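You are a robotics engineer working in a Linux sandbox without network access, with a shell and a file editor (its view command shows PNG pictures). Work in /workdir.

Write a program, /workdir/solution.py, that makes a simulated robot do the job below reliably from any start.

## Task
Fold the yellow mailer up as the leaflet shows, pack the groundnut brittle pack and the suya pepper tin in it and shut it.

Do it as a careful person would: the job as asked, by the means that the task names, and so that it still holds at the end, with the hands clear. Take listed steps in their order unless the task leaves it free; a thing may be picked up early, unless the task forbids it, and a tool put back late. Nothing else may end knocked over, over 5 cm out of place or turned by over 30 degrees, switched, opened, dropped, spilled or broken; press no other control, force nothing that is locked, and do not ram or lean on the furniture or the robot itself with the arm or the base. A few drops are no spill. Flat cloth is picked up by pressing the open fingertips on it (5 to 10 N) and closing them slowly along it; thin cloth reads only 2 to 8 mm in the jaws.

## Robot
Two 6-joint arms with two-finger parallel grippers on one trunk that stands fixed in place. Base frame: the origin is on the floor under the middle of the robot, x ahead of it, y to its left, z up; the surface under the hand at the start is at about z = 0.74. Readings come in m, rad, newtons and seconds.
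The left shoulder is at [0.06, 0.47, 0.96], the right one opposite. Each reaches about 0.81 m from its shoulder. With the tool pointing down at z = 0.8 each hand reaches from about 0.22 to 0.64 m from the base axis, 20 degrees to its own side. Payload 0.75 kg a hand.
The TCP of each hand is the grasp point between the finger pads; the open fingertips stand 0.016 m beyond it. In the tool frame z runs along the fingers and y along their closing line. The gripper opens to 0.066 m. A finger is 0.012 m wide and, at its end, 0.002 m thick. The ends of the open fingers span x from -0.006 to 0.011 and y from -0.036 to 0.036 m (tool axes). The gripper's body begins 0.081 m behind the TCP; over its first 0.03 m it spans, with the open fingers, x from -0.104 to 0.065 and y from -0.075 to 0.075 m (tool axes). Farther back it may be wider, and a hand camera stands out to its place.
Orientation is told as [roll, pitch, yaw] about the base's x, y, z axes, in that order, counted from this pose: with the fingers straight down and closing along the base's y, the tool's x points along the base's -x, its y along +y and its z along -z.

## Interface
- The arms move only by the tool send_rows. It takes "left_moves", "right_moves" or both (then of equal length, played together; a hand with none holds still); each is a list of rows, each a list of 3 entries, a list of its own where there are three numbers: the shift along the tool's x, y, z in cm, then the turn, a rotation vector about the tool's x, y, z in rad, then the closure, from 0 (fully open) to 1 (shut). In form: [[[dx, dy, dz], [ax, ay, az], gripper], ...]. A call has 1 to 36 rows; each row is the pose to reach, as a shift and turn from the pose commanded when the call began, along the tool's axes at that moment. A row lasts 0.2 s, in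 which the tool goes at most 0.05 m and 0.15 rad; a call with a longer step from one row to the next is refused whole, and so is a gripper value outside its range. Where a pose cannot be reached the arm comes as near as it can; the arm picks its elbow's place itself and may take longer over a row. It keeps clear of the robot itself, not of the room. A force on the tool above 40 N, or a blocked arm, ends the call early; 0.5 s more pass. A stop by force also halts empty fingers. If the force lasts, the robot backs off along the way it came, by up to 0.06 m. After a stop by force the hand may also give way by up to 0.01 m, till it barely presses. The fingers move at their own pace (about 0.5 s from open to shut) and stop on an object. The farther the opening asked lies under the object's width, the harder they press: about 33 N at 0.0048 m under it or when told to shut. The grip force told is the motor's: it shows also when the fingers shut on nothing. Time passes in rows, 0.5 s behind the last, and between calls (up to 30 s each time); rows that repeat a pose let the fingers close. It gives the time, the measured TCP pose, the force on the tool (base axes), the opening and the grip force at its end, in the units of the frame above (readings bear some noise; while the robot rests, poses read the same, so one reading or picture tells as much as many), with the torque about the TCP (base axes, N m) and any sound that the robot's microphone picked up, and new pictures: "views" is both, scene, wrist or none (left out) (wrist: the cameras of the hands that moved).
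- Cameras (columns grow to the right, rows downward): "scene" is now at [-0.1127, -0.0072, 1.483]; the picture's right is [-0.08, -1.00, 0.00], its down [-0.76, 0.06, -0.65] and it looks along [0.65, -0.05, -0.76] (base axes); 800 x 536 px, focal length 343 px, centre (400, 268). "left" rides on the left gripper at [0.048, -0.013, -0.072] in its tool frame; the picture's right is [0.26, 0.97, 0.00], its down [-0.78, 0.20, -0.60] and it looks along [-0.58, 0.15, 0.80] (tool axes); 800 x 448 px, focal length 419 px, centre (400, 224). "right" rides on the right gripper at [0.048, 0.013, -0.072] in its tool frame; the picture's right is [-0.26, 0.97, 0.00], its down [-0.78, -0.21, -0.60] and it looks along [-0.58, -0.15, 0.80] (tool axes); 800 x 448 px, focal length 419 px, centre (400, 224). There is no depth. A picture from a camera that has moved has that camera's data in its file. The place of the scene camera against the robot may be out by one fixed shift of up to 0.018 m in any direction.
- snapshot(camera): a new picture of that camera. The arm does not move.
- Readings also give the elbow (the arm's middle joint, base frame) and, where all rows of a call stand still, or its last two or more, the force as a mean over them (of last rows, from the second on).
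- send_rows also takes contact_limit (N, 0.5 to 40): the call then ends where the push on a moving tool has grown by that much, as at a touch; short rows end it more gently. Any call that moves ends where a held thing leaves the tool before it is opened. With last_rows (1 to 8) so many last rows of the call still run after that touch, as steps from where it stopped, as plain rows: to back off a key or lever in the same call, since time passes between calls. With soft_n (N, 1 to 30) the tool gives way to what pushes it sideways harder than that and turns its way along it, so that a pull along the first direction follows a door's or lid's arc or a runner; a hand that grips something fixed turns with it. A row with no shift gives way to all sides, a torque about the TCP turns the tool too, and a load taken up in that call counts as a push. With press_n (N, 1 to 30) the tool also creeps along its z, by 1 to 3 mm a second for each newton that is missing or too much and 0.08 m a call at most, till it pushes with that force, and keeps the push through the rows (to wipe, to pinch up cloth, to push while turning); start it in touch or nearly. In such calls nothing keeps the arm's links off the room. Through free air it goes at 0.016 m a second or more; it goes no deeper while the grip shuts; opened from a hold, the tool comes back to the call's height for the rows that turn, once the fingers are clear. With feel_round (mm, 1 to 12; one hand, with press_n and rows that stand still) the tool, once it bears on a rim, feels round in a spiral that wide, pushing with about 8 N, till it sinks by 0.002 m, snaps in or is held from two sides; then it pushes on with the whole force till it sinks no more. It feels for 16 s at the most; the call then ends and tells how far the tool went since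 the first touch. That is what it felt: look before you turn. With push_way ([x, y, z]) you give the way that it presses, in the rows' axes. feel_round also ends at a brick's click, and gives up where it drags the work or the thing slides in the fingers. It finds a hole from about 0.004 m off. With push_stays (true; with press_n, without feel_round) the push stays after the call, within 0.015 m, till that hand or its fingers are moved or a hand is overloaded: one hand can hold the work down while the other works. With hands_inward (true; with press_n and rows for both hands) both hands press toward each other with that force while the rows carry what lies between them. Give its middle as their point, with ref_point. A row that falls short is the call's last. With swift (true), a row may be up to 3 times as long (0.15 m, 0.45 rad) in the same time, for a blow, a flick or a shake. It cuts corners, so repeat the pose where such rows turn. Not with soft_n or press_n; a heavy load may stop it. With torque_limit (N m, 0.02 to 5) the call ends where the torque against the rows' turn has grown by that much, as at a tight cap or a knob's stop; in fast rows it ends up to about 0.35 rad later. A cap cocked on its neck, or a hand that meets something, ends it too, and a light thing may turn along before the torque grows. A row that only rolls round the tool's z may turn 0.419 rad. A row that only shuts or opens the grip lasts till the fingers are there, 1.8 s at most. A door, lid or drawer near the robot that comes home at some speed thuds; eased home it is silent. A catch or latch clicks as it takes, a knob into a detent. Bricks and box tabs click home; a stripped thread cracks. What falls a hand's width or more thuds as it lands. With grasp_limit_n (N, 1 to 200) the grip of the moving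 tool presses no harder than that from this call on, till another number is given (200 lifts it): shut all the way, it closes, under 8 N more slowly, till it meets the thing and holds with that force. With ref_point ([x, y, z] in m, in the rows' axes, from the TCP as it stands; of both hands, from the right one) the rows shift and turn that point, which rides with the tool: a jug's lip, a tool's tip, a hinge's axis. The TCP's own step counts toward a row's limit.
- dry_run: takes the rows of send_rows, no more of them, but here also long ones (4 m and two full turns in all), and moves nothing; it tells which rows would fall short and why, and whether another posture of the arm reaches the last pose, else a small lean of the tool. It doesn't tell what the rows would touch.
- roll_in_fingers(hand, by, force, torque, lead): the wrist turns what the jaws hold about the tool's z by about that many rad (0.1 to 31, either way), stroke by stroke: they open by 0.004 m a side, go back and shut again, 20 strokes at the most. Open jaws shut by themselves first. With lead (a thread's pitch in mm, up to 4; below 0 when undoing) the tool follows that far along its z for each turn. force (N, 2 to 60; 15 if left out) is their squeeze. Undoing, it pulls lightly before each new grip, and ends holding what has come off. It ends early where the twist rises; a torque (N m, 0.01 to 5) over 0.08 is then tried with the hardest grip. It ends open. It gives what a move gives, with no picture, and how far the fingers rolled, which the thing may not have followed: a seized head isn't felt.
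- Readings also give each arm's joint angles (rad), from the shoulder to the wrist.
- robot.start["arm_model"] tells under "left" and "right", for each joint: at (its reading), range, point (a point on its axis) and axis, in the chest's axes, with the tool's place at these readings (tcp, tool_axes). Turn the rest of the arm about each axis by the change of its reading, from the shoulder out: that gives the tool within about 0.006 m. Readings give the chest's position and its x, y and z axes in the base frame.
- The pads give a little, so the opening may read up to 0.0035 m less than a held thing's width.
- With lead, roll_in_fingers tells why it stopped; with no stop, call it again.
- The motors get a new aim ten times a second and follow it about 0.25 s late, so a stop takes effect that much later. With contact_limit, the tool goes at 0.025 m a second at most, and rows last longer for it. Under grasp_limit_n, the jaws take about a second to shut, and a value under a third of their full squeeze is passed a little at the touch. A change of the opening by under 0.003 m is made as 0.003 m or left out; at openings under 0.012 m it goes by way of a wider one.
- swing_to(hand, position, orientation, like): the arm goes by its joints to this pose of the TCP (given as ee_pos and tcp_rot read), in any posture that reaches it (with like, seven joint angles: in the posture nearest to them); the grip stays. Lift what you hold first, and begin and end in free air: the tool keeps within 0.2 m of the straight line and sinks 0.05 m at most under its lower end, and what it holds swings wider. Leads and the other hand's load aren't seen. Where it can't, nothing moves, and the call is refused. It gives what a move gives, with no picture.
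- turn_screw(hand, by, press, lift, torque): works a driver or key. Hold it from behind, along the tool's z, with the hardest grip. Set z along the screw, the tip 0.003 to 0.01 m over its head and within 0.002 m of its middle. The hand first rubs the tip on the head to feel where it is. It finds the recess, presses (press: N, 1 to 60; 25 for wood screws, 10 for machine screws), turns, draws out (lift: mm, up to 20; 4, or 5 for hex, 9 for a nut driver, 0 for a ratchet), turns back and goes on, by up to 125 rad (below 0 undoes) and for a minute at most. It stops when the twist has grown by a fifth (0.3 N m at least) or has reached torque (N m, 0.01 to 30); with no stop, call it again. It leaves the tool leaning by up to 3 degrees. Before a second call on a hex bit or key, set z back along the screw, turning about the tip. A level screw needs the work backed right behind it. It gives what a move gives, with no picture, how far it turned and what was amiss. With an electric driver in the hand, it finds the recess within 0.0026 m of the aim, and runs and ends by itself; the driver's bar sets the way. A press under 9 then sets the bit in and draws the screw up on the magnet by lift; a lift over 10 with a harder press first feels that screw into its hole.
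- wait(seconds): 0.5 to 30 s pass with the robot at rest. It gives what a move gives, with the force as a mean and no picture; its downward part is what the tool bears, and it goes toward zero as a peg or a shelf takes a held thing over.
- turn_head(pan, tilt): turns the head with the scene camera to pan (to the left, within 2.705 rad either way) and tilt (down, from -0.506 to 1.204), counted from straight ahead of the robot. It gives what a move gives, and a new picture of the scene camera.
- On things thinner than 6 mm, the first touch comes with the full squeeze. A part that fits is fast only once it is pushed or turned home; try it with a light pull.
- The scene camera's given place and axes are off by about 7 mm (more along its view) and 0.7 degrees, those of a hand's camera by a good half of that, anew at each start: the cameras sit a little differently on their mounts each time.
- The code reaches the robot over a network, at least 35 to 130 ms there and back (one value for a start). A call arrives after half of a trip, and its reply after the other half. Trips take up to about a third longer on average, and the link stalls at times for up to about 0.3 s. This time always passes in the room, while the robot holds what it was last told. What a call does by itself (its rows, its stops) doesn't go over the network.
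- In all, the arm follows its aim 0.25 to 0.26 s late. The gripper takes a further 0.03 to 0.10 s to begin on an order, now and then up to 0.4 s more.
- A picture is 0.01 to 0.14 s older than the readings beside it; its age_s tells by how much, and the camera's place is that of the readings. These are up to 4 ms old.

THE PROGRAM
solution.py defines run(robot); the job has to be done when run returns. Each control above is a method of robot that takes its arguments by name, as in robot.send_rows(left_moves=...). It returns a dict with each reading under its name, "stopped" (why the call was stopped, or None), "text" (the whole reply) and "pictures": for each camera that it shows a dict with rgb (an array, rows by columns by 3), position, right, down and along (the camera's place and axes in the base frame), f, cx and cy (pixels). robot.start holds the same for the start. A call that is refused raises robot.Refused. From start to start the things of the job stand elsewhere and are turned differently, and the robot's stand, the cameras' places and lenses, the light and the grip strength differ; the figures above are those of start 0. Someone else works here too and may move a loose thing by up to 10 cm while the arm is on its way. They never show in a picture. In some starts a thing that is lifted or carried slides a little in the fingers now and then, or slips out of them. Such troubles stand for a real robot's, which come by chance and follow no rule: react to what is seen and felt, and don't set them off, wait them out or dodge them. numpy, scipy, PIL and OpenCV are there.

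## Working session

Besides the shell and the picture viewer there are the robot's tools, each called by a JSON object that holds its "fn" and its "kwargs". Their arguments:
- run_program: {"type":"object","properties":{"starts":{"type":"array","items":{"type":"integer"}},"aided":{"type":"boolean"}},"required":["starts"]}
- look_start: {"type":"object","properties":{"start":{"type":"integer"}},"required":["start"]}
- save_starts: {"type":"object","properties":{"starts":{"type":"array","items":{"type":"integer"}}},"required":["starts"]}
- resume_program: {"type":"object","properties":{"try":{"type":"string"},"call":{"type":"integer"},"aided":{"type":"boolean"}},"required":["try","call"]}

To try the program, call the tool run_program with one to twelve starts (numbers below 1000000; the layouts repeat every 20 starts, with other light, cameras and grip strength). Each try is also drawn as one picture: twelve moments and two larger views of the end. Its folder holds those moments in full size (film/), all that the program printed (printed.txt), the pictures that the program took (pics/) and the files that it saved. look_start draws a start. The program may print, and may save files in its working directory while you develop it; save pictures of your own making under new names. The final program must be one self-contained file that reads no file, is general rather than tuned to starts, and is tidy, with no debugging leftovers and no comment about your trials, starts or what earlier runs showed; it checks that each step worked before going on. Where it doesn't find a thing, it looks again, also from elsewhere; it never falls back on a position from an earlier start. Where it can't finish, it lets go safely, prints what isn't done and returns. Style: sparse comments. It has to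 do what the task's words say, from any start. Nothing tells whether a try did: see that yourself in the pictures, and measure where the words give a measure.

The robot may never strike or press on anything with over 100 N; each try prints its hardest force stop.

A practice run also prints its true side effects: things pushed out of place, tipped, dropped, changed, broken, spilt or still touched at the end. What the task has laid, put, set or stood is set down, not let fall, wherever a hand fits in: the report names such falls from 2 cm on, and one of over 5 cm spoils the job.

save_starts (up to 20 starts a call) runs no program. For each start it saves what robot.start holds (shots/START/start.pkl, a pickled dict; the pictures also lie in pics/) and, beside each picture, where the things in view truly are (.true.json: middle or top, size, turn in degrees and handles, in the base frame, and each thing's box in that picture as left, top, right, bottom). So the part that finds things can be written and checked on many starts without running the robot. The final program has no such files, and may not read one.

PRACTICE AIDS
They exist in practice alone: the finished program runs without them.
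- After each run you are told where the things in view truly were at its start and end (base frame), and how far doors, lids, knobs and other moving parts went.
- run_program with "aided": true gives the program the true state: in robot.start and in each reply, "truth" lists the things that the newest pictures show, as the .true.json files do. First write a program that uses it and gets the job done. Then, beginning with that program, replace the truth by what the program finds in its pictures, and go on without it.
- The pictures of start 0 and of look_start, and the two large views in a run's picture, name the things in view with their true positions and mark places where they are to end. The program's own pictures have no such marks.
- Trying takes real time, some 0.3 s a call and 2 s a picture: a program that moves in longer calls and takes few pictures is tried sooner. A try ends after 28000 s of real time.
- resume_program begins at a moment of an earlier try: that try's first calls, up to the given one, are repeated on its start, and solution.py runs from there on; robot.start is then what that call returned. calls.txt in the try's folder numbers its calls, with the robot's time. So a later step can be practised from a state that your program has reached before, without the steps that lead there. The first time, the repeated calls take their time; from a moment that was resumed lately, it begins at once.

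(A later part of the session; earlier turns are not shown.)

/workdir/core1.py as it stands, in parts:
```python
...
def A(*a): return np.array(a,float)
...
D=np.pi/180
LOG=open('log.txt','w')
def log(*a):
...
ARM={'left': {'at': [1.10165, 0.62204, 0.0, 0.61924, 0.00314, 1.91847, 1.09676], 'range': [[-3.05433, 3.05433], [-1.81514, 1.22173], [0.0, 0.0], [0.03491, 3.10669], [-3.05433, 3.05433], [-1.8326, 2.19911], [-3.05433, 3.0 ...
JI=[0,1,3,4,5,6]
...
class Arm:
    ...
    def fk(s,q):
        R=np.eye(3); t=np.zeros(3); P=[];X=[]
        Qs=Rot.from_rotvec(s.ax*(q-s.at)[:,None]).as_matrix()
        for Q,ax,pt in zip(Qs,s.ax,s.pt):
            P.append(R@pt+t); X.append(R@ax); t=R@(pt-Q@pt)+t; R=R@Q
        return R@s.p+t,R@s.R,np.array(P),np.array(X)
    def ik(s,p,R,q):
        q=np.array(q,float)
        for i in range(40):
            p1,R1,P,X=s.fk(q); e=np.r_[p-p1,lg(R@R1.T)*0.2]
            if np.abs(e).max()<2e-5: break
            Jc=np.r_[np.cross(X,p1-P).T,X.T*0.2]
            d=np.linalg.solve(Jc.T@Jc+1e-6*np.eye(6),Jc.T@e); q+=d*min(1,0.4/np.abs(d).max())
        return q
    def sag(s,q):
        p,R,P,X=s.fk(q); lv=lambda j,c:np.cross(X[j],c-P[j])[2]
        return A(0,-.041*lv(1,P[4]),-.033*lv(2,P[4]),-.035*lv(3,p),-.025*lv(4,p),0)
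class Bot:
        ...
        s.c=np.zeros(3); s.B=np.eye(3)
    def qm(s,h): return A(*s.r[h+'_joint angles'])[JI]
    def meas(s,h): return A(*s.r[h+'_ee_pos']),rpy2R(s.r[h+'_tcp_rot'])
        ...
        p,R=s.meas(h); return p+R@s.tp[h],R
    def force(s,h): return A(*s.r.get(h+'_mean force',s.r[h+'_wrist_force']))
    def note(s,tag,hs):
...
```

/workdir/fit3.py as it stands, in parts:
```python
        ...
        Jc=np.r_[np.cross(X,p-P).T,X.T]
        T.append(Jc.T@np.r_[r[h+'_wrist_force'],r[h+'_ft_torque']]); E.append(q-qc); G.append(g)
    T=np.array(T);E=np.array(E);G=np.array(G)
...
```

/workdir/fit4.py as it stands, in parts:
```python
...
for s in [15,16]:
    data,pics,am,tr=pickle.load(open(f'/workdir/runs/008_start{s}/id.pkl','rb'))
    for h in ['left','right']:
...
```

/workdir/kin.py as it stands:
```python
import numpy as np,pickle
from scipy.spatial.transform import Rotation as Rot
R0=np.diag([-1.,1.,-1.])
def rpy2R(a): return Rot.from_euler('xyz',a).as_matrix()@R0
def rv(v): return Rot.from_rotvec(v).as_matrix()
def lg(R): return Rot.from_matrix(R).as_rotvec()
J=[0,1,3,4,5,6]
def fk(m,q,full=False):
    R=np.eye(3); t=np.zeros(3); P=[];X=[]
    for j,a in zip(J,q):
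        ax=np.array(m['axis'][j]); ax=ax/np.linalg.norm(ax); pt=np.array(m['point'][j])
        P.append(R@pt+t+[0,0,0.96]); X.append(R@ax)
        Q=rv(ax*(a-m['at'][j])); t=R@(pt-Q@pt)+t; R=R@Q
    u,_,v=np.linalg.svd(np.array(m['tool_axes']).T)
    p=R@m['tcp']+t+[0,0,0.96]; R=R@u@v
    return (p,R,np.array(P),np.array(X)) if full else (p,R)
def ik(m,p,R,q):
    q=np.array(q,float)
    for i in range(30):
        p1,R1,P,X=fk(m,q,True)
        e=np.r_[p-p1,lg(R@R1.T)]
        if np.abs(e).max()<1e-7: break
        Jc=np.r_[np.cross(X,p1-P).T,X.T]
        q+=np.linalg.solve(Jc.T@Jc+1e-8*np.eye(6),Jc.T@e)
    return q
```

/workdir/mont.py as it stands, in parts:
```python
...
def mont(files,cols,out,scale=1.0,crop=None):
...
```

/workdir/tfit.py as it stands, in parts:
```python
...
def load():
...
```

```bash
cd /workdir && cat exp.py && cat sh.py && cat tfit.py && cat fing.py && cat cal2.py
```

```text
def run(robot):
    b=Bot(robot); b.c,b.B=boxpose(robot.start)
    rng=np.random.default_rng(int(b.c[0]*1000))
    data=[]; pics=[]
    def rec(tag,h):
        data.append((tag,h,{k:v for k,v in b.r.items() if k not in('pictures','truth')},b.cmd[h],b.q[h].copy(),b.dir[h].copy()))
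    def ok(h,p,R):
        q=b.arm[h].ik(p-R@TIP,R,b.q[h]); a=b.arm[h]
        return np.linalg.norm(a.fk(q)[0]-p+R@TIP)<1e-3 and q[1]<1.08 and q[2]>0.55 and q[4]>0.35 and (q>a.rng[:,0]+.15).all() and (q<a.rng[:,1]-.1).all()
    b.swing('right',A(0.33,-0.33,0.90),R0); b.swing('left',A(0.33,0.33,0.90),R0)
    for h,sg in (('left',1),('right',-1)):
        for it in range(13):
            while True:
                p=A(rng.uniform(0.29,0.44),sg*rng.uniform(-0.08,0.24),rng.uniform(0.80,0.87))
                R=Rx(-sg*rng.uniform(0,45)*D)@Ry(rng.uniform(-25,15)*D)@Rz(sg*rng.uniform(-60,130)*D)@R0
                cam=p+R@A(0.048,-0.013*sg,-0.088); v=R@A(-.58,.15*sg,.8); t=b.B.T@(cam+v*(0.74-cam[2])/v[2]-b.c)
                if ok(h,p,R) and v[2]<-0.45 and abs(t[0])<0.2 and -0.1<t[1]<0.25: break
            b.go('big',**{h:[(p,R,0.)]},hold=1,views='wrist'); rec('big',h); pics.append((h,b.r['pictures'][h],len(data)-1))
            for j in range(4):
                sc=[0.002,0.006,0.015,0.004][j]
                while True:
                    p2=b.des[h][0]+rng.normal(size=3)*sc*A(1,1,0.7); R2=rv(rng.normal(size=3)*sc*2)@b.des[h][1]
                    if ok(h,p2,R2) and p2[2]>0.79: break
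                b.go('small',**{h:[(p2,R2,0.)]},hold=1,step=0.008,views='wrist' if j==2 and it%2 else 'none'); rec('small',h)
                if j==2 and it%2: pics.append((h,b.r['pictures'][h],len(data)-1))
        b.go('away',**{h:[(A(0.33,0.33*sg,0.90),R0,0.)]})
    r=b.snap('scene'); pics.append(('scene',r['pictures']['scene'],None))
    pickle.dump((data,pics,robot.start['arm_model'],r['truth']),open('id.pkl','wb'))
import sys,glob,os
from mont import *
# usage: sh.py run|last cols scale idx... (idx like 13r, 13l, 13s)
R=sys.argv[1]
if R=='last': R=sorted(glob.glob('runs/*'))[-1]
elif not os.path.isdir(R): R=sorted(glob.glob('runs/'+R+'*'))[-1]
cols=int(sys.argv[2]); sc=float(sys.argv[3]); ids=sys.argv[4:]
if os.path.exists('m1.png'): os.remove('m1.png')
fs=[]
N={'r':'right','l':'left','s':'scene'}
for i in ids:
    if i in N: fs+=sorted(glob.glob(f'{R}/pics/*_{N[i]}.png'))[1:]
    elif i=='all': fs+=[f for f in sorted(glob.glob(f'{R}/pics/*.png')) if '000_' not in f]
    else: fs.append(f'{R}/pics/{int(i[:-1]):03d}_{N[i[-1]]}.png')
ims=[]
for f in fs:
    im=cv2.imread(f)
    if 'scene' in f: im=cv2.resize(im[170:394,220:620],None,fx=2,fy=2,interpolation=cv2.INTER_CUBIC)
    cv2.putText(im,os.path.basename(f)[:5],(5,30),0,1,(255,255,255),2); ims.append(im)
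mont(ims,cols,'m1.png',sc)
from kin import *
import cv2
from scipy.ndimage import map_coordinates
from rect import Hplane
HALF=np.array([(0,-114.5),(7,-117),(10,-123.5),(95,-123.5),(95,-122),(122,-121.5),(147.5,-108),(147.5,-66),(144,-62),(144,-60.5),(163.3,-60.5),(163.3,-57.5),(233,-53),(233,-41),(236,-39),(236,-22),(233,-20),
(233,20),(236,22),(236,39),(233,41),(233,53),(163.3,57.5),(163.3,60.5),(144,60.5),(144,62),(147.5,66),(147.5,108),(122,121.5),(95,122),(95,124),(100,127),(112,134),(124,146),(134,161),(142,176),(142,212),(87,231),(87,238.5),(82,238.5),(80,280),(78,288),(73,294),(63,297.5),(0,297.5)],float)
SLOT=np.array([(88.5,19),(88.5,44),(93,44),(93,19)],float)
def samples(half=HALF,slot=SLOT,step=3.):
    P=[];N=[];I=[]
    segs=[(half[i],half[i+1],i) for i in range(len(half)-1)]
    for sy in (1,-1):
        q=slot*[1,sy]; q=q[::sy]
        segs+=[(q[i],q[(i+1)%4],100+(i if sy==1 else (2-i)%4)) for i in range(4)]
    for a,b,i in segs:
        L=np.linalg.norm(b-a)
        if L<4: continue
        t=(b-a)/L; n=max(1,int((L-3)/step))
        for f in (np.arange(n)+.5)/n:
            p=a+t*(1.5+f*(L-3))
            for sx in (1,-1): P.append(p*[sx,1]); N.append(np.array([t[1],-t[0]])*[sx,1]); I.append((i,f))
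    return np.array(P)/1000,np.array(N),np.array(I)
def yel(rgb):
    f=cv2.GaussianBlur(rgb.astype(np.float32),(0,0),0.7); return f[...,1]-f[...,2],f.max(2)
def cam(p):
    u,_,v=np.linalg.svd(np.array([p['right'],p['down'],p['along']])); return u@v,np.array(p['position'],float)
def proj(p,R,t,X):
    c=(X-t)@R.T; return c[:,:2]/np.maximum(c[:,2:],1e-3)*p['f']+[p['cx']-.5,p['cy']-.5],c[:,2]
def fit(p,c,yaw,P,N,z=0.743,ws=(45,35,25,18,12,8,5,4,3,3),init=None):
    Y,V=yel(p['rgb']); R,t=init or cam(p); H,W=Y.shape
    B=rv([0,0,yaw]); X=np.c_[P,np.zeros(len(P))]@B.T+[c[0],c[1],z]; Nw=np.c_[N,np.zeros(len(P))]@B.T; Tw=np.cross([0,0,1],Nw)
    lev=np.percentile(Y,92); dark=cv2.dilate(cv2.morphologyEx((V<0.45*lev+10).astype(np.uint8),cv2.MORPH_OPEN,np.ones((9,9))),np.ones((9,9)))
    R00,t00=R.copy(),t.copy()
    for w in ws:
        u,d=proj(p,R,t,X); tt=proj(p,R,t,X+Tw*1e-3)[0]-u; n=np.c_[tt[:,1],-tt[:,0]]; n/=np.linalg.norm(n,axis=1)[:,None]+1e-9
        sc=((proj(p,R,t,X+Nw*1e-3)[0]-u)*n).sum(1); n*=np.sign(sc)[:,None]; sc=np.abs(sc)
        ok=(d>0.03)&(u[:,0]>4)&(u[:,0]<W-5)&(u[:,1]>4)&(u[:,1]<H-5)
        if w>8: ok&=np.abs(P[:,0])>0.094*(np.abs(P[:,1])<.05)
        s=np.arange(-w-1,w+1.1,.5); S=u[:,None]+n[:,None]*s[None,:,None]
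        pr=map_coordinates(Y,[S[...,1],S[...,0]],order=1,mode='nearest'); dk=map_coordinates(dark,[S[...,1],S[...,0]],order=0,mode='nearest')
        g=(pr[:,:-4]-pr[:,4:])*(1-dk[:,2:-2]); s2=s[2:-2]
        k=np.argmax(np.minimum(g,lev*(.3 if w>8 else 9))*(1-0.3*np.abs(s2)/w),1); ii=np.arange(len(u)); k=np.clip(k,1,len(s2)-2)
        a,b,cc=g[ii,k-1],g[ii,k],g[ii,k+1]; off=s2[k]+.5*np.clip(.5*(a-cc)/np.minimum(a-2*b+cc,-1e-6),-1,1)
        ok&=b>0.15*lev
        tgt=u+n*off[:,None]
        for it in range(3):
            r=((tgt-proj(p,R,t,X)[0])*n).sum(1)[ok]; u0=proj(p,R,t,X)[0]
            Jc=np.array([((proj(p,R@rv(-e[3:]),t+e[:3],X)[0]-u0)*n).sum(1)[ok]/1e-5 for e in np.eye(6)*1e-5]).T
            wt=1/(1+(r/max(.6,w/4))**2)**2; pri=np.r_[[1/.01]*3,[1/.05]*3]**2*(w*w/4 if w>8 else 0.1)
            Hs=Jc.T@(Jc*wt[:,None]); dx=np.linalg.solve(Hs+np.diag(pri),Jc.T@(wt*r)-pri*np.r_[t-t00,lg(R.T@R00)])
            t=t+dx[:3]; R=R@rv(-dx[3:])
    r=((tgt-proj(p,R,t,X)[0])*n).sum(1)
    face=((t-X)*Nw).sum(1)/(t[2]-z)
    return dict(R=R,t=t,ok=ok,r=r,sc=sc,face=face,H=Hs,u=proj(p,R,t,X)[0],tgt=tgt,n=n,X=X)
def pose(tr):
    T={t['name']:t for t in tr}; m=T['yellow mailer']
    Aa=[];Bb=[]
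    for k,v in {'':(0,0),' right inner wall':(202.1,0),' left inner wall':(-202.1,0),' right wall top':(167,0),' left wall top':(-167,0),' right outer wall':(130.9,0),' left outer wall':(-130.9,0),' back wall':(0,91.9),' right back ear':(121.2,90.2),' left back ear':(-121.2,90.2),' right front ear':(121.3,-90.2),' left front ear':(-121.3,-90.2),' left lid wing':(-111,182),' right lid wing':(111,182),' lid':(0,181.3)}.items():
        if 'yellow mailer'+k in T: Aa.append(complex(*v)/1000); Bb.append(complex(*T['yellow mailer'+k]['centre'][:2]))
    Aa=np.array(Aa);Bb=np.array(Bb); y=np.angle(((Bb-Bb.mean())*np.conj(Aa-Aa.mean())).sum()); c=Bb.mean()-Aa.mean()*np.exp(1j*y)
    return np.array([c.real,c.imag]),y
def load():
    out=[]
    for s,f in ((15,'008'),(16,'008'),(12,'004'),(17,'004')):
        data,pics,am,tr=pickle.load(open(f'runs/{f}_start{s}/id.pkl','rb')); c,y=pose(tr)
        for h,p,i in pics:
            if h=='scene': continue
            r=data[i][2] if f=='008' else i[1]
            out.append(dict(s=s,h=h,p=p,c=c,y=y,r=r,am=am[h],dir=data[i][5] if f=='008' else np.zeros(6)))
    return out
if __name__=='__main__':
    from mont import mont
    L=load(); P,N,I=samples(); ims=[]
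    for e in L:
        f=fit(e['p'],e['c'],e['y'],P,N); e['f']=f
        good=f['ok']&(np.abs(f['r'])<1.5); e['q']=good.sum()/max(1,f['ok'].sum())
        im=e['p']['rgb'][:,:,::-1].copy()
        for u,g in zip(f['u'],good): 
            if np.abs(u).max()<2000: cv2.circle(im,(int(u[0]),int(u[1])),2,(255,0,0) if g else (0,0,255),-1)
        cv2.putText(im,'%d %.2f'%(good.sum(),e['q']),(5,430),0,1.2,(255,255,255),2); ims.append(im)
    print(np.round([e['q'] for e in L],2))
    mont(ims[:36:3],4,'m1.png',0.45)
from kin import *
import cv2
from scipy.ndimage import map_coordinates
from scipy.optimize import least_squares
from tfit import cam,proj
np.set_printoptions(precision=2,suppress=True,linewidth=200)
L=[]
for i in range(20):
    d=pickle.load(open(f'shots/{i}/start.pkl','rb'))
    for h in ('left','right'):
        p=d['pictures'][h]; Rc,tc=cam(p); R=rpy2R(d[h+'_tcp_rot'])
        L.append(dict(p=p,h=h,R=Rc@R,t=R.T@(tc-d[h+'_ee_pos']),w=d[h+'_gripper_width'],s=i))
for h in ('left','right'):
    k=[e for e in L if e['h']==h]; print(h,np.mean([e['t'] for e in k],0)*1000,np.std([e['t'] for e in k],0)*1000,np.mean([e['R'] for e in k],0).round(4).tolist(),[e['p']['f'] for e in k][:6])
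# model (mm): x,y(outward from inner face),z of the ends of 3 lines
M=np.array([[[-3.5,0.3,16],[-17,6,-34]],[[-3.5,0.3,16],[8,0.3,16]],[[8.5,1.5,16],[17,17,-24]]],float)
def pts(M,w):
    X=[];T=[];I=[]
    for sy in (1,-1):
        for k,(a,b) in enumerate(M):
            for f in np.linspace(.08,.9,12) if k!=1 else np.linspace(.2,.8,10):
                X.append((a+f*(b-a))*[1,sy,1]/1000+[0,sy*w/2,0]); T.append((b-a)*[1,sy,1]/np.linalg.norm(b-a)); I.append((sy,k,f))
    return np.array(X),np.array(T),np.array(I)
def fitcam(e,M,ws,st=None):
    p=e['p']; V=np.log(cv2.GaussianBlur(p['rgb'][...,0].astype(np.float32),(0,0),.8)+25)
    X,T,I=pts(M,e['w']); R,t=st or (e['R'],e['t'])
    for w in ws:
        u=proj(p,R,t,X)[0]; tt=proj(p,R,t,X+T*1e-3)[0]-u; n=np.c_[tt[:,1],-tt[:,0]]; n/=np.linalg.norm(n,axis=1)[:,None]
        ce=proj(p,R,t,np.c_[0*I[:,0]+.002,I[:,0]*(e['w']/2+.002),0*I[:,0]-.005])[0]; n*=np.sign(((u-ce)*n).sum(1))[:,None]
        s=np.arange(-w-1,w+1.1,.5); S=u[:,None]+n[:,None]*s[None,:,None]
        pr=map_coordinates(V if w>4 else np.exp(V)/60,[S[...,1],S[...,0]],order=1,mode='nearest'); g=pr[:,4:]-pr[:,:-4]; s2=s[2:-2]
        k=np.clip(np.argmax(g*(1-.3*np.abs(s2)/w),1),1,len(s2)-2); ii=np.arange(len(u))
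        a,b,c=g[ii,k-1],g[ii,k],g[ii,k+1]; off=s2[k]+.5*np.clip(.5*(a-c)/np.minimum(a-2*b+c,-1e-6),-1,1)
        ok=(b>.2)&(u[:,1]<440)&(u[:,0]>5)&(u[:,0]<795); tg=u+n*off[:,None]
        for it in range(3):
            u0=proj(p,R,t,X)[0]; r=((tg-u0)*n).sum(1)
            Jc=np.array([((proj(p,R@rv(-d[3:]),t+d[:3],X)[0]-u0)*n).sum(1)/1e-5 for d in np.eye(6)*1e-5]).T
            wt=ok/(1+(r/max(1,w/3))**2)**2; pri=np.r_[[1/.004]*3,[1/.007]*3]**2*max(w*w/8,1)
            dx=np.linalg.solve(Jc.T@(Jc*wt[:,None])+np.diag(pri),Jc.T@(wt*r)-pri*np.r_[t-e['t'],lg(R.T@e['R'])]); t=t+dx[:3]; R=R@rv(-dx[3:])
    return dict(R=R,t=t,tg=tg,n=n,ok=ok,r=((tg-proj(p,R,t,X)[0])*n).sum(1),J=Jc,u=proj(p,R,t,X)[0])
free=[(0,0,0),(0,1,0),(2,0,0),(2,0,1),(2,1,0),(2,1,1),(0,0,1),(0,1,1),(1,0,1),(1,1,1)]
for it in range(6):
    H=np.diag([1e-1]*10); g=np.zeros(len(free)); q=[]
    for e in L:
        f=fitcam(e,M,(45,30,20,12,8,5,4,4)); e['f']=f; wt=f['ok']/(1+(f['r']/2)**2)**2; q.append(wt.mean())
        if wt.mean()<np.array([.3,.4,.5,.6,.6,.6])[it]: continue
        Jm=[]
        for k in free:
            M2=M.copy(); M2[k]+=.01; Jm.append(((proj(e['p'],f['R'],f['t'],pts(M2,e['w'])[0])[0]-f['u'])*f['n']).sum(1)/.01)
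        Jm=np.array(Jm).T; Jc=f['J']; pri=np.r_[[1/.004]*3,[1/.007]*3]**2
        Ci=np.linalg.inv(Jc.T@(Jc*wt[:,None])+np.diag(pri)); B=Jm.T@(Jc*wt[:,None])
        H+=Jm.T@(Jm*wt[:,None])-B@Ci@B.T; g+=Jm.T@(wt*f['r'])-B@Ci@(Jc.T@(wt*f['r'])-pri*np.r_[f['t']-e['t'],lg(f['R'].T@e['R'])])
    dx=np.linalg.solve(H,g)
    for k,v in zip(free,dx): M[k]+=v
    print(it,np.median(q),M.round(2).tolist())
print(np.sort(q)[:8])
E=np.array([np.r_[(e['f']['t']-e['t'])*1000,lg(e['f']['R'].T@e['R'])*57.3] for e in L]); print(E.mean(0),E.std(0))
for e,d in zip(L,E):
    if e['s'] in(12,15,16,17): print(e['s'],e['h'],d)
from mont import mont
ims=[]
for e in L[:6]:
    im=e['p']['rgb'][:,:,::-1].copy()
    for u in e['f']['u']: cv2.circle(im,(int(u[0]),int(u[1])),3,(255,255,0),-1)
    ims.append(im)
mont(ims,3,'m1.png',.5)
from kin import *
np.set_printoptions(precision=2,suppress=True,linewidth=200)
K=pickle.load(open('K.pkl','rb')); G=sorted({(e['s'],e['h']) for e in K})
for e in K:
    p,R,P,X=fk(e['am'],e['q'],True)
    e['Jq']=np.r_[np.cross(X,e['tc']-P).T,X.T]; e['Jm']=np.kron(np.eye(2),R)
    e['d']=np.r_[e['t']-e['tc'],lg(e['R'].T@e['Rc'])]
    e['d'][:3]+=0.5*np.cross(e['d'][3:],np.cross(e['d'][3:],p-e['tc']))
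def run(name,shared,own,show=False):
    ns=len(shared(K[0]).T); no=len(own(K[0]).T)+15; n=ns+no*len(G); Am=[]
    for e in K:
        a=np.zeros((6,n)); a[:,:ns]=shared(e); i=ns+no*G.index((e['s'],e['h']))
        a[:,i:i+no]=np.c_[e['Jq'],e['Jm'],np.eye(6)[:,:3],own(e)]; Am.append(a)
    pri=1/np.r_[[.1]*ns,np.tile([.02]*5+[.05]+[.004]*3+[.007]*3+[.0005]*3+[.03]*(no-15),len(G))]**2
    w=np.ones(len(K))
    for it in range(6):
        WA=np.vstack([e['W']@a*k for e,a,k in zip(K,Am,w)]); Wd=np.concatenate([e['W']@e['d']*k for e,k in zip(K,w)])
        x=np.linalg.solve(WA.T@WA+np.diag(pri),WA.T@Wd); r=np.array([e['d']-a@x for e,a in zip(K,Am)])
        c=np.array([np.linalg.norm(e['W']@d) for e,d in zip(K,r)]); w=1/np.sqrt(1+(c/5)**2)
    rr=np.array([np.r_[(d[:3]+np.cross(d[3:],e['p']-e['tc']))*1000,d[3:]*57.3] for e,d in zip(K,r)])
    print(name,np.median(c).round(2),np.median(np.abs(rr),0)*1.48,rr.std(0)); print('   ',x[:ns]*1000)
    if show:
        for i,g in enumerate(G): a=x[ns+no*i:][:no]; print(g,sum((e['s'],e['h'])==g for e in K),a[:6]*57.3,a[6:9]*1000,a[9:12]*57.3,a[12:]*1000)
Z=lambda e:np.zeros((6,0))
gr=lambda e:(e['Jq']*e['g'])[:,1:]
sg=lambda e:(e['Jq']*np.tanh(e['g']/0.01))[:,3:]
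dr=lambda e:e['Jq']*e['dir']
run('none',Z,Z)
run('grav',gr,Z)
run('sign',sg,Z)
run('dir',dr,Z)
run('all',lambda e:np.c_[gr(e),sg(e),dr(e)],Z,True)
run('own sin',lambda e:np.c_[gr(e),sg(e),dr(e)],lambda e:np.c_[e['Jq']*np.sin(e['q']),e['Jq']*np.cos(e['q'])])
run('own g',lambda e:np.c_[gr(e),sg(e),dr(e)],lambda e:np.c_[gr(e),sg(e)])
```

View /workdir/start0/pics/000_scene.png

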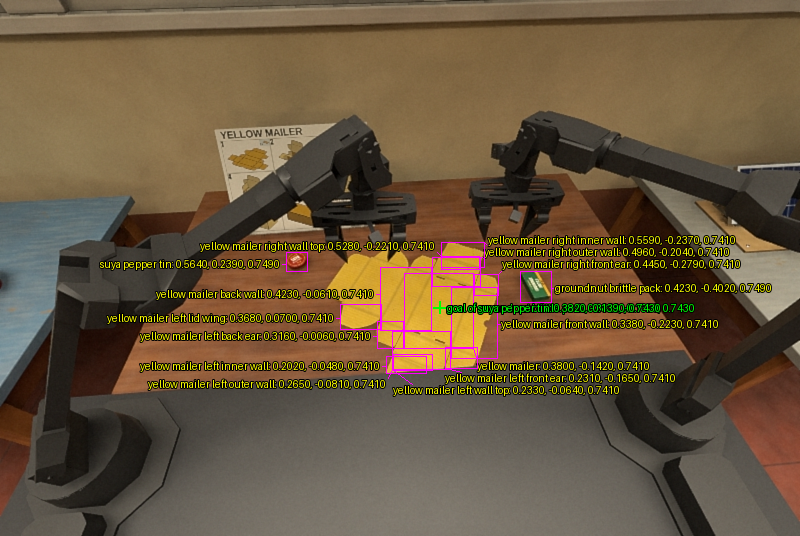

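```bash
cd /workdir && ls shots/10 shots/10/pics; python3 -c "
import json
d=json.load(open('shots/10/pics/000_scene.true.json')) if __import__('os').path.exists('shots/10/pics/000_scene.true.json') else None
print(json.dumps(d)[:7000])
"; ls runs; ls pics | head -30
```

```text
shots/10:
pics
start.pkl

shots/10/pics:
000_left.json
000_left.png
000_left.true.json
000_right.json
000_right.png
000_right.true.json
000_scene.json
000_scene.png
000_scene.true.json
{"time_s": 0.0, "things": [{"name": "yellow mailer", "centre": [0.324, -0.113, 0.741], "size": [0.196, 0.118, 0.003], "yaw": -106.0, "tilt": 0, "foot_top_z": [0.74, 0.743], "box": [369, 305, 443, 348]}, {"name": "groundnut brittle pack", "centre": [0.439, -0.325, 0.749], "size": [0.085, 0.045, 0.019], "yaw": 133.0, "tilt": 0, "foot_top_z": [0.74, 0.759], "box": [452, 266, 478, 293]}, {"name": "yellow mailer inside", "top": [0.328, -0.114, 0.743], "size": [0.152, 0.091], "yaw": -106.0}, {"name": "suya pepper tin", "centre": [0.427, 0.196, 0.749], "size": [0.054, 0.054, 0.019], "yaw": -99.0, "tilt": 0, "foot_top_z": [0.74, 0.759], "box": [284, 304, 305, 323]}, {"name": "yellow mailer left wall top", "centre": [0.371, 0.047, 0.741], "moves": "turns", "axis": [0.96, -0.28, 0.0], "pivot": [0.37, 0.043, 0.741], "now": 0.0, "shut_open": [90.0, 0.0], "box": [343, 305, 353, 340]}, {"name": "yellow mailer left outer wall", "centre": [0.361, 0.012, 0.741], "moves": "turns", "axis": [0.96, -0.28, 0.0], "pivot": [0.352, -0.019, 0.741], "now": -0.0, "shut_open": [90.0, 0.0], "box": [345, 304, 375, 343]}, {"name": "yellow mailer left inner wall", "centre": [0.381, 0.081, 0.741], "handles": [[0.388, 0.104, 0.741]], "moves": "turns", "axis": [0.96, -0.28, 0.0], "pivot": [0.372, 0.05, 0.741], "now": 0.0, "shut_open": [90.0, 0.0], "box":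 [321, 304, 351, 340]}, {"name": "yellow mailer left front ear", "centre": [0.271, 0.028, 0.741], "handles": [[0.281, 0.047, 0.741]], "moves": "turns", "axis": [0.96, -0.28, 0.0], "pivot": [0.262, 0.004, 0.741], "now": -0.0, "shut_open": [90.0, 0.0], "box": [347, 342, 370, 365]}, {"name": "yellow mailer left back ear", "centre": [0.445, -0.022, 0.741], "handles": [[0.447, -0.001, 0.741]], "moves": "turns", "axis": [0.96, -0.28, 0.0], "pivot": [0.439, -0.048, 0.741], "now": 0.0, "shut_open": [90.0, 0.0], "box": [358, 288, 379, 305]}, {"name": "yellow mailer front wall", "centre": [0.236, -0.088, 0.741], "moves": "turns", "axis": [0.28, 0.96, 0.0], "pivot": [0.267, -0.097, 0.741], "now": 0.0, "shut_open": [90.0, 0.0], "box": [367, 342, 442, 368]}, {"name": "yellow mailer back wall", "centre": [0.412, -0.139, 0.741], "moves": "turns", "axis": [-0.28, -0.96, 0.0], "pivot": [0.381, -0.13, 0.741], "now": -0.0, "shut_open": [90.0, 0.0], "box": [376, 288, 441, 310]}, {"name": "yellow mailer right back ear", "centre": [0.376, -0.255, 0.741], "handles": [[0.367, -0.274, 0.741]], "moves": "turns", "axis": [-0.96, 0.28, 0.0], "pivot": [0.386, -0.23, 0.741], "now": 0.0, "shut_open": [90.0, 0.0], "box": [441, 292, 460, 310]}, {"name": "yellow mailer left lid wing", "centre": [0.53, -0.058, 0.741], "handles": [[0.548, -0.038, 0.741]], "moves": "turns", "axis": [0.96, -0.28, 0.0], "pivot": [0.521, -0.08, 0.741], "now": 0.0, "shut_open": [90.0, 0.0], "box": [366, 262, 385, 288]}, {"name": "yellow mailer right outer wall", "centre": [0.287, -0.239, 0.741], "moves": "turns", "axis": [-0.96, 0.28, 0.0], "pivot": [0.296, -0.208, 0.741], "now": -0.0, "shut_open": [90.0, 0.0], "box": [442, 309, 468, 350]}, {"name": "yellow mailer right wall top", "centre": [0.277, -0.273, 0.741], "moves": "turns",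 "axis": [-0.96, 0.28, 0.0], "pivot": [0.278, -0.27, 0.741], "now": 0.0, "shut_open": [90.0, 0.0], "box": [465, 312, 470, 349]}, {"name": "yellow mailer right inner wall", "centre": [0.267, -0.307, 0.741], "handles": [[0.26, -0.331, 0.741]], "moves": "turns", "axis": [-0.96, 0.28, 0.0], "pivot": [0.276, -0.277, 0.741], "now": 0.0, "shut_open": [90.0, 0.0], "box": [467, 312, 495, 349]}]}
002_start0
003_start6
004_start12
004_start17
005_start17
006_start17
007_start12
008_start15
008_start16
```

```bash
cd /workdir && python3 -c "
import cv2,pickle,numpy as np
best=[]
for s in (0,3,5,8,10,13,14):
    im=cv2.imread(f'shots/{s}/pics/000_scene.png'); best.append(im)
from mont import mont
mont(best[:6],3,'m1.png',0.7)
"; ls runs/002_start0 runs/002_start0/pics runs/003_start6/pics; cat mont.py
```

```text
runs/002_start0:
calls.txt
film
film.png
pics
printed.txt
solution.py

runs/002_start0/pics:
000_left.json
000_left.png
000_right.json
000_right.png
000_scene.json
000_scene.png
003_left.json
003_left.png
005_left.json
005_left.png
008_left.json
008_left.png
010_left.json
010_left.png
012_left.json
012_left.png
016_scene.json
016_scene.png
017_left.json
017_left.png
017_right.json
017_right.png
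017_scene.json
017_scene.png

runs/003_start6/pics:
000_left.json
000_left.png
000_right.json
000_right.png
000_scene.json
000_scene.png
006_left.json
006_left.png
008_left.json
008_left.png
010_left.json
010_left.png
012_left.json
012_left.png
015_left.json
015_left.png
017_left.json
017_left.png
021_scene.json
021_scene.png
036_left.json
036_left.png
036_scene.json
036_scene.png
043_left.json
043_left.png
043_scene.json
043_scene.png
044_scene.json
044_scene.png
import sys,cv2,numpy as np
def mont(files,cols,out,scale=1.0,crop=None):
    ims=[]
    for f in files:
        im=cv2.imread(f) if isinstance(f,str) else f
        if crop: im=im[crop[1]:crop[3],crop[0]:crop[2]]
        im=cv2.resize(im,None,fx=scale,fy=scale,interpolation=cv2.INTER_AREA if scale<1 else cv2.INTER_CUBIC)
        ims.append(im)
    h=max(i.shape[0] for i in ims); w=max(i.shape[1] for i in ims)
    rows=(len(ims)+cols-1)//cols
    M=np.zeros((rows*h,cols*w,3),np.uint8)
    for k,i in enumerate(ims):
        M[k//cols*h:k//cols*h+i.shape[0],k%cols*w:k%cols*w+i.shape[1]]=i
    cv2.imwrite(out,M)
```

View /workdir/m1.png

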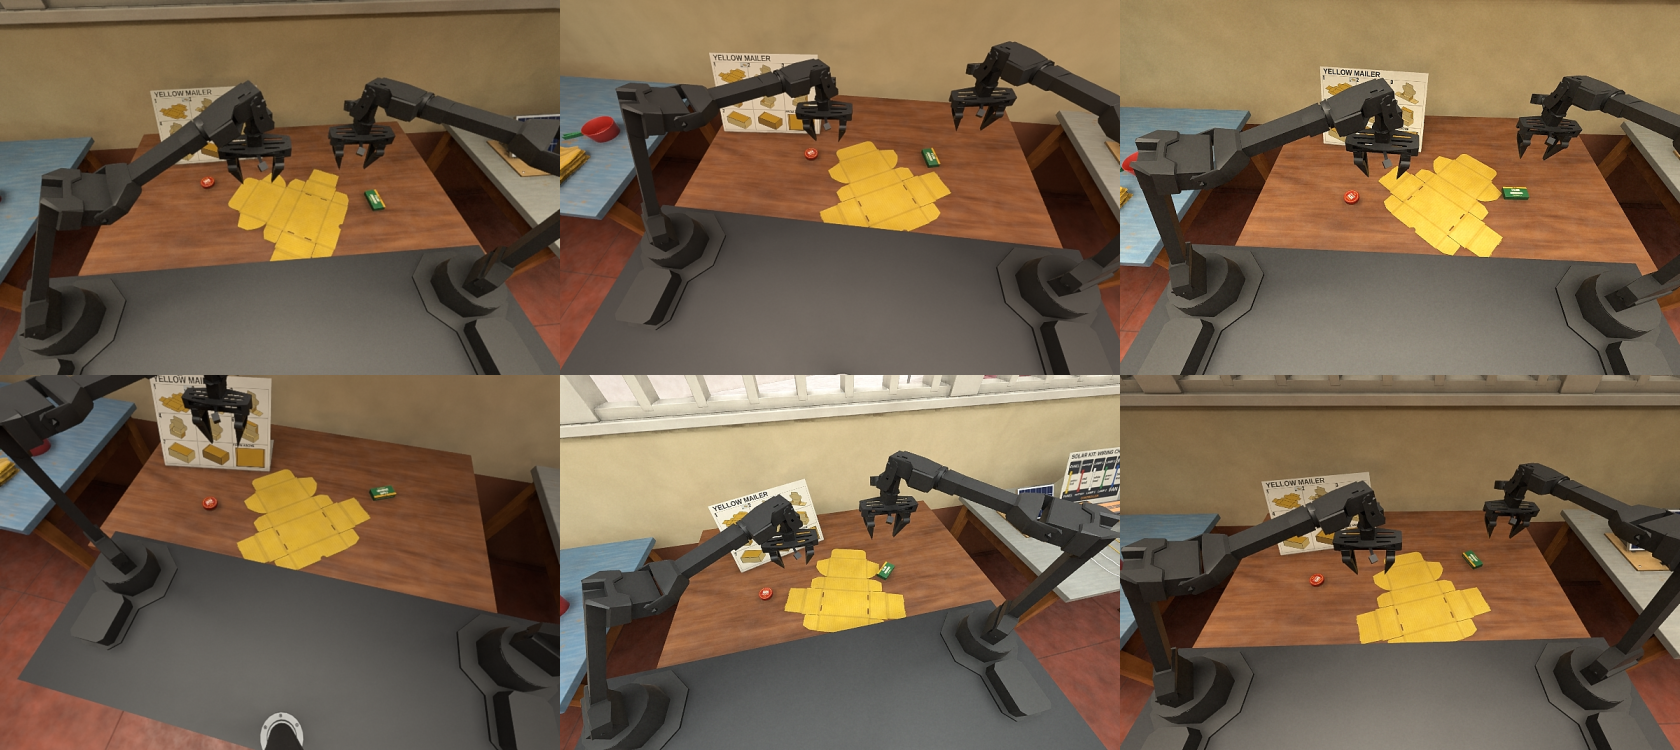

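```bash
cd /workdir && python3 sh.py 002 3 0.7 l
```

```text
(no output)
```

View /workdir/m1.png

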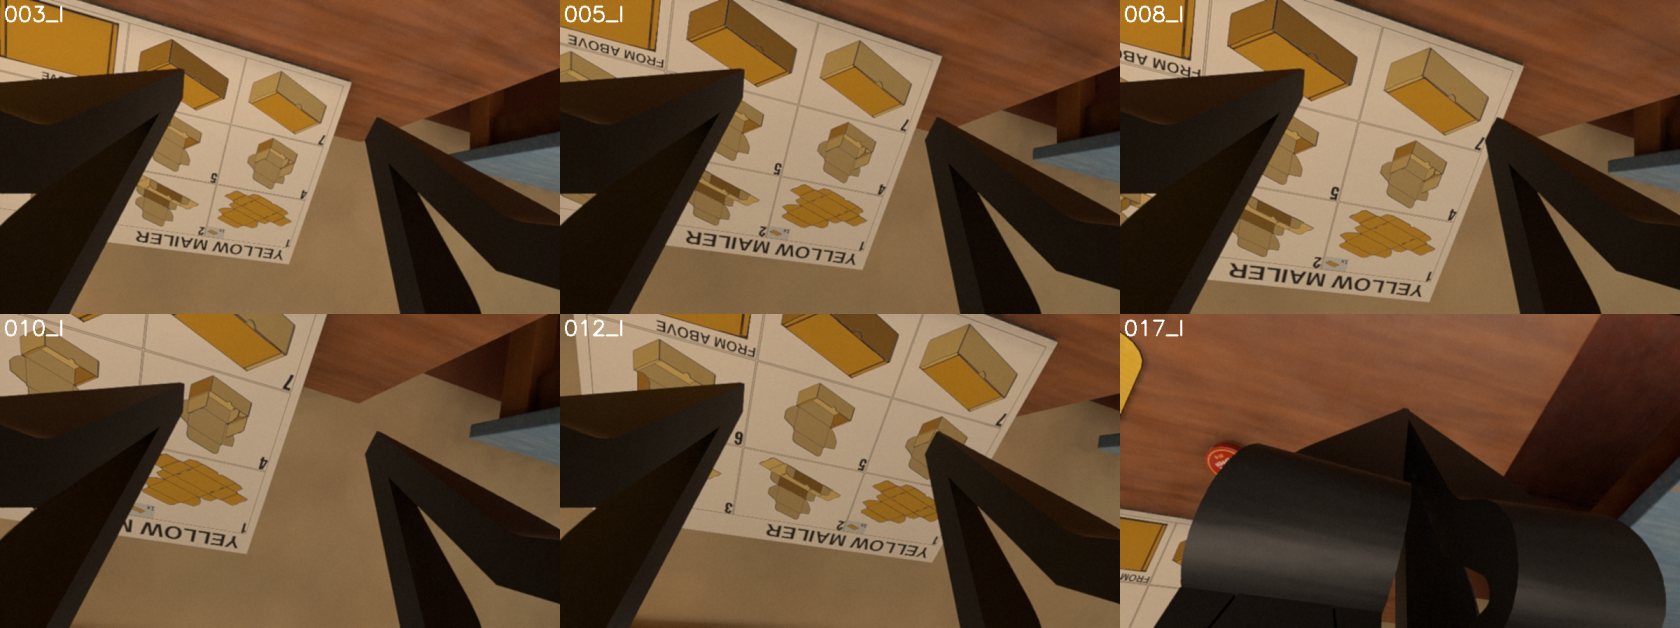

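```bash
cd /workdir && cat > stiff.py <<'E'
import os; os.chdir('/workdir')
exec(open('core1.py').read().replace("open('log.txt','w')","open('/dev/null','w')"))
np.set_printoptions(precision=3,suppress=True,linewidth=200)
T=[];E=[];Q=[];L=[]
for s in (15,16):
    data,pics,am,tr=pickle.load(open(f'runs/008_start{s}/id.pkl','rb'))
    T=[];E=[];S=[]
    for tag,h,r,cmd,q,d in data:
        a=Arm(ARM[h]); qm=A(*r[h+'_joint angles'])[JI]; qc=a.ik(cmd[0],cmd[1],qm)
        p,R,P,X=a.fk(qm); J=np.r_[np.cross(X,p-P).T,X.T]
        w=np.r_[r.get(h+'_mean force',r[h+'_wrist_force']),r[h+'_ft_torque']]
        T.append(J.T@w); E.append(qm-qc); S.append(a.sag(qm))
    T=np.array(T);E=np.array(E);S=np.array(S)
    for j in range(6):
        M=np.c_[E[:,j],S[:,j],np.ones(len(E))]; c=np.linalg.lstsq(M,T[:,j],rcond=None)[0]
        print(s,j,c,'res',(T[:,j]-M@c).std().round(3),'std',T[:,j].std().round(3),E[:,j].std().round(4))
print(data[5][2].keys()); print(data[5][2]['text'])
E
python3 stiff.py; cat runs/006_start17/log.txt | cut -c1-220 | head -70
```

```text
15 0 [11.604  0.    -0.077] res 0.58 std 0.581 0.003
15 1 [26.93  39.252 -0.736] res 0.748 std 0.834 0.0129
15 2 [ 189.09  -278.595    0.745] res 1.063 std 1.914 0.0089
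15 3 [-2.881 26.314  0.004] res 0.185 std 0.188 0.0062
15 4 [-79.559 210.486  -0.241] res 1.163 std 1.23 0.0047
15 5 [-1.121  0.    -0.001] res 0.043 std 0.044 0.0071
16 0 [3.821 0.    0.014] res 0.535 std 0.535 0.0023
16 1 [30.315 12.448 -0.334] res 0.709 std 0.808 0.0127
16 2 [ 214.082 -137.447   -0.468] res 0.959 std 1.892 0.0078
16 3 [-0.782 33.079  0.021] res 0.164 std 0.17 0.0063
16 4 [-53.091  57.381   0.005] res 1.167 std 1.194 0.0047
16 5 [-2.259  0.    -0.005] res 0.046 std 0.048 0.0062
dict_keys(['stopped', 'text', 'clock', 'left_ee_pos', 'left_tcp_rot', 'left_wrist_force', 'left_ft_torque', 'left_gripper_width', 'left_gripper_force', 'left_joint angles', 'left_elbow', 'right_ee_pos', 'right_tcp_rot', 'right_wrist_force', 'right_ft_torque', 'right_gripper_width', 'right_gripper_force', 'right_joint angles', 'right_elbow', "left joints allow a turn about the tool's z of", 'chest position', 'chest axes', 'head pan, tilt'])
clock: 15.7
left_ee_pos: [0.3047, -0.003, 0.8168]
left_tcp_rot: [0.256, 0.606, 2.033]
left_wrist_force: [1.5, -1.0, 1.6]
left_ft_torque: [0.05, 0.14, -0.17]
left_gripper_width: 0.066
left_gripper_force: 0.1
left_joint angles: [0.97, 0.559, 0.0, 1.773, 0.974, 0.407, 2.086]
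left_elbow: [0.178, 0.2971, 1.1828]
right_ee_pos: [0.3304, -0.3306, 0.9098]
right_tcp_rot: [-0.01, 0.021, -0.002]
right_wrist_force: [3.6, 2.4, -1.1]
right_ft_torque: [-0.06, 0.12, -0.01]
right_gripper_width: 0.066
right_gripper_force: 0.1
right_joint angles: [0.476, -0.03, 0.0, 2.133, 0.0, 1.063, 0.476]
right_elbow: [0.1049, -0.4469, 1.2622]
left joints allow a turn about the tool's z of: [5.061, -0.873]
chest position: [0.0001, -0.0, 0.9601]
chest axes: [[1.0, 0.0, 0.0], [0.0, 1.0, 0.0], [0.0, 0.0, 1.0]]
head pan, tilt: [-0.201, 1.019]
1 swing |R p(236 48 173) e(0 -1 -7) F(-5 6 0) w66   # M(357 -89 741)y-101 t0 
2 swing |L p(-284 -54 168) e(-0 -2 -12) F(4 7 -0) w66   # M(357 -89 741)y-101 t0 
3 snap scene M(357 -89 741)y-101 t0 
4 pre |L p(0 1 42) e(0 1 2) F(-8 -8 1) w0   # M(357 -89 741)y-101 t0 
5 dn |L p(7 6 5) e(7 6 19) F(-5 -5 12) w0   # M(360 -95 741)y-101 t0 
6 pre80 |R p(246 0 9) e(-0 0 1) F(-2 2 3) w66   # M(360 -95 741)y-101 t0 
7 dn |R p(246 -1 -0) e(2 -1 1) F(7 -6 13) w66   # M(360 -95 741)y-101 t0 
8 in |R p(235 2 -0) e(13 2 -0) F(18 -6 18) w66   # M(360 -95 741)y-101 t0 
9 lift |R p(234 2 4) e(12 2 -4) F(10 -0 -6) w66   # M(360 -95 741)y-101 t0 ro=1 
10 lift |R p(228 3 21) e(12 3 -3) F(9 -1 -4) w66   # M(361 -93 741)y-101 t0 rt=9 ri=9 
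11 back |R p(250 -1 29) e(-0 -1 -1) F(-5 4 -3) w66   # M(361 -92 741)y-101 t0 
12 pre65 |R p(248 -2 7) e(2 -2 -1) F(-0 2 2) w66   # M(362 -92 741)y-101 t0 
13 dn |R p(245 -2 -0) e(1 -2 1) F(9 -7 17) w66   # M(362 -92 741)y-101 t0 
14 in |R p(243 -1 -0) e(21 -1 -0) F(-1 1 3) w66  STOP  stopped in row 6 (right hand): the force on the tool passed its limit at 41 N (the readings are from after the stop); the commanded pose is now the measured one # M(
15 lift |R p(222 2 11) e(-0 2 3) F(1 -0 -4) w66   # M(362 -93 741)y-101 t0 
16 lift |R p(215 1 26) e(-1 1 2) F(0 -1 -6) w66   # M(362 -93 741)y-101 t0 
17 back |R p(250 2 33) e(-0 2 3) F(-4 4 -4) w66   # M(362 -93 741)y-101 t0 
18 pre50 |R p(246 2 10) e(0 2 2) F(1 -3 3) w66   # M(362 -93 741)y-101 t0 
19 dn |R p(243 1 1) e(-1 1 2) F(2 -3 4) w66   # M(362 -93 741)y-101 t0 
20 in |R p(223 1 2) e(1 1 2) F(2 -3 3) w66   # M(364 -84 742)y-102 t0 
21 lift |R p(221 3 10) e(-1 3 2) F(-2 4 -5) w66   # M(364 -84 742)y-102 t0 
22 lift |R p(216 2 28) e(0 2 4) F(2 0 -5) w66   # M(364 -84 742)y-102 t0 
23 back |R p(249 2 33) e(-1 2 3) F(-2 5 -6) w66   # M(364 -84 742)y-102 t0 
24 pre35 |R p(245 3 10) e(-1 3 2) F(0 -2 3) w66   # M(364 -84 742)y-102 t0 
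25 dn |R p(242 1 2) e(-2 1 3) F(0 -2 3) w66   # M(364 -84 742)y-102 t0 
26 in |R p(223 -0 2) e(1 -0 2) F(2 -2 -2) w66   # M(366 -76 742)y-104 t0 
27 lift |R p(222 -0 11) e(-0 -0 3) F(-2 4 -7) w66   # M(366 -76 742)y-104 t0 
28 lift |R p(217 1 27) e(1 1 3) F(0 4 -7) w66   # M(366 -76 742)y-104 t0 
29 back |R p(250 2 32) e(0 2 2) F(-1 3 -6) w66   # M(366 -76 742)y-104 t0 
```

```bash
cd /workdir && python3 -c "
import pickle,numpy as np
np.set_printoptions(precision=1,suppress=True,linewidth=200)
t=pickle.load(open('tmpl.pkl','rb'))
for a in t: print(np.round(a,1).tolist())
d=pickle.load(open('shots/3/start.pkl','rb'))
print(d.keys()); p=d['pictures']['scene']; print({k:v for k,v in p.items() if k!='rgb'})
for i in range(20):
    d=pickle.load(open(f'shots/{i}/start.pkl','rb'))
    print(i,d['chest position'],d['head pan, tilt'],np.array(d['pictures']['scene']['position'])*1000,d['pictures']['scene']['f'],np.array(d['left_ee_pos'])*1000,np.array(d['right_ee_pos'])*1000)
"; cat tref.py | head -40
```

```text
[[0.0, -112.5], [8.1, -114.8], [10.5, -123.4], [95.0, -123.6], [95.0, -121.6], [123.5, -119.8], [148.8, -106.0], [149.0, -65.8], [144.2, -61.8], [144.0, -60.4], [163.3, -60.5], [163.2, -56.5], [232.5, -53.5], [232.7, -41.0], [235.8, -39.0], [235.8, -22.0], [232.5, -20.0], [232.5, 20.0], [235.8, 22.0], [235.8, 39.0], [232.5, 41.0], [232.4, 53.6], [163.3, 56.8], [163.3, 60.8], [144.0, 60.8], [143.9, 62.1], [148.7, 66.1], [148.8, 106.2], [123.8, 120.1], [94.9, 122.0], [92.7, 127.3], [98.5, 128.9], [110.8, 135.8], [122.8, 147.4], [133.4, 161.1], [142.0, 175.0], [142.1, 212.1], [87.3, 231.5], [87.1, 238.4], [82.0, 238.4], [81.9, 280.0], [77.5, 287.7], [72.5, 293.2], [62.8, 296.8], [0.0, 296.8]]
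[[88.6, 18.8], [88.6, 43.4], [93.0, 43.4], [93.0, 18.8]]
from tfit import *
import tfit
np.set_printoptions(precision=1,suppress=True,linewidth=200)
L=load(); half=HALF.copy(); slot=SLOT.copy()
for it in range(5):
    P,N,I=samples(half,slot); rows=[]
    for e in L:
        f=fit(e['p'],e['c'],e['y'],P,N,**({} if it==0 else dict(ws=(8,5,4,3),init=(e['f']['R'],e['f']['t'])))); e['f']=f
        k=f['ok']; rows.append(np.c_[I[k],(f['r']/f['sc'])[k],f['face'][k],f['sc'][k],N[k,0]*np.sign(P[k,0]),N[k,1]*np.where(I[k,0]>=100,np.sign(P[k,1]),1)])
    M=np.vstack(rows); nv=len(half)+4
    Am=np.zeros((len(M),2*nv+2))
    for r,(i,f,o,fa,sc,nx,ny) in enumerate(M):
        i=int(i)
        if i<100: Am[r,2*i:2*i+4]=[(1-f)*nx,(1-f)*ny,f*nx,f*ny]
        else:
            for j in (i-100,(i-99)%4): Am[r,2*(len(half)+j):2*(len(half)+j)+2]=[nx/2,ny/2]
        Am[r,-2]=max(fa,0); Am[r,-1]=max(-fa,0)
    w=M[:,4]**2/(1+(M[:,2]/1.2)**2)**2
    x=np.linalg.solve(Am.T@(Am*w[:,None])+np.eye(2*nv+2)*8,Am.T@(w*M[:,2]))
    half+=x[:2*len(half)].reshape(-1,2); slot+=x[2*len(half):-2].reshape(-1,2); half[[0,-1],0]=0
    print(it,x[-2:]*10,np.median(np.abs(M[:,2]*M[:,4]))*10)
print(half.tolist().__repr__()[:0],half.round(1).tolist(),slot.round(1).tolist())
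pickle.dump((half,slot,[(e['f']['R'],e['f']['t']) for e in L]),open('tmpl.pkl','wb'))
s=3500; acc=np.zeros((int(.44*s),int(.25*s),3)); wt=acc[...,0].copy()
for e in L:
    p=dict(e['p']); p['right'],p['down'],p['along']=e['f']['R']; p['position']=e['f']['t']; p['cx']-=.5; p['cy']-=.5
    Y,V=yel(p['rgb']); lev=np.percentile(Y,92)
    m=1-cv2.dilate(cv2.morphologyEx((V<0.45*lev+10).astype(np.uint8),cv2.MORPH_OPEN,np.ones((9,9))),np.ones((9,9)))
    for sx in (1,-1):
        S=np.array([[sx/s,0,0],[0,-1/s,0.305],[0,0,1]]); Hh=Hplane(p,e['c'],e['y'])@S
        gx,gy=np.meshgrid(np.arange(wt.shape[1]),np.arange(wt.shape[0])); d=Hh[2,0]*gx+Hh[2,1]*gy+Hh[2,2]
        w=cv2.warpPerspective(m.astype(np.float32),Hh,wt.shape[::-1],flags=cv2.WARP_INVERSE_MAP|1)*(d>0.05)/np.maximum(d,.1)**4
        acc+=cv2.warpPerspective(p['rgb'][:,:,::-1],Hh,wt.shape[::-1],flags=cv2.WARP_INVERSE_MAP|1)*w[...,None]; wt+=w
im=(acc/(wt[...,None]+1e-9)).astype(np.uint8)
for q in list(half)+list(slot): cv2.circle(im,(int(q[0]*s/1000),int((305-q[1])*s/1000)),2,(255,0,0),-1)
for x in (86.9,95,98.2,163.3,170.1): cv2.line(im,(int(x*3.5),1000),(int(x*3.5),1130),(0,0,255)); 
for x in (86.9,95): cv2.line(im,(int(x*3.5),450),(int(x*3.5),480),(0,0,255)); cv2.line(im,(int(x*3.5),750),(int(x*3.5),780),(0,0,255))
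for y in (-59,59,123.9,238.5): cv2.line(im,(0,int((305-y)*3.5)),(60,int((305-y)*3.5)),(0,0,255))
cv2.imwrite('m1.png',cv2.rotate(im,cv2.ROTATE_90_CLOCKWISE))Traceback (most recent call last):
  File "<string>", line 5, in <module>
    for a in t: print(np.round(a,1).tolist())
                      ~~~~~~~~^^^^^
    return _wrapfunc(a, 'round', decimals=decimals, out=out)
    return _wrapit(obj, method, *args, **kwds)
    conv = _array_converter(obj)
ValueError: setting an array element with a sequence. The requested array has an inhomogeneous shape after 3 dimensions. The detected shape was (114, 2, 3) + inhomogeneous part.
```

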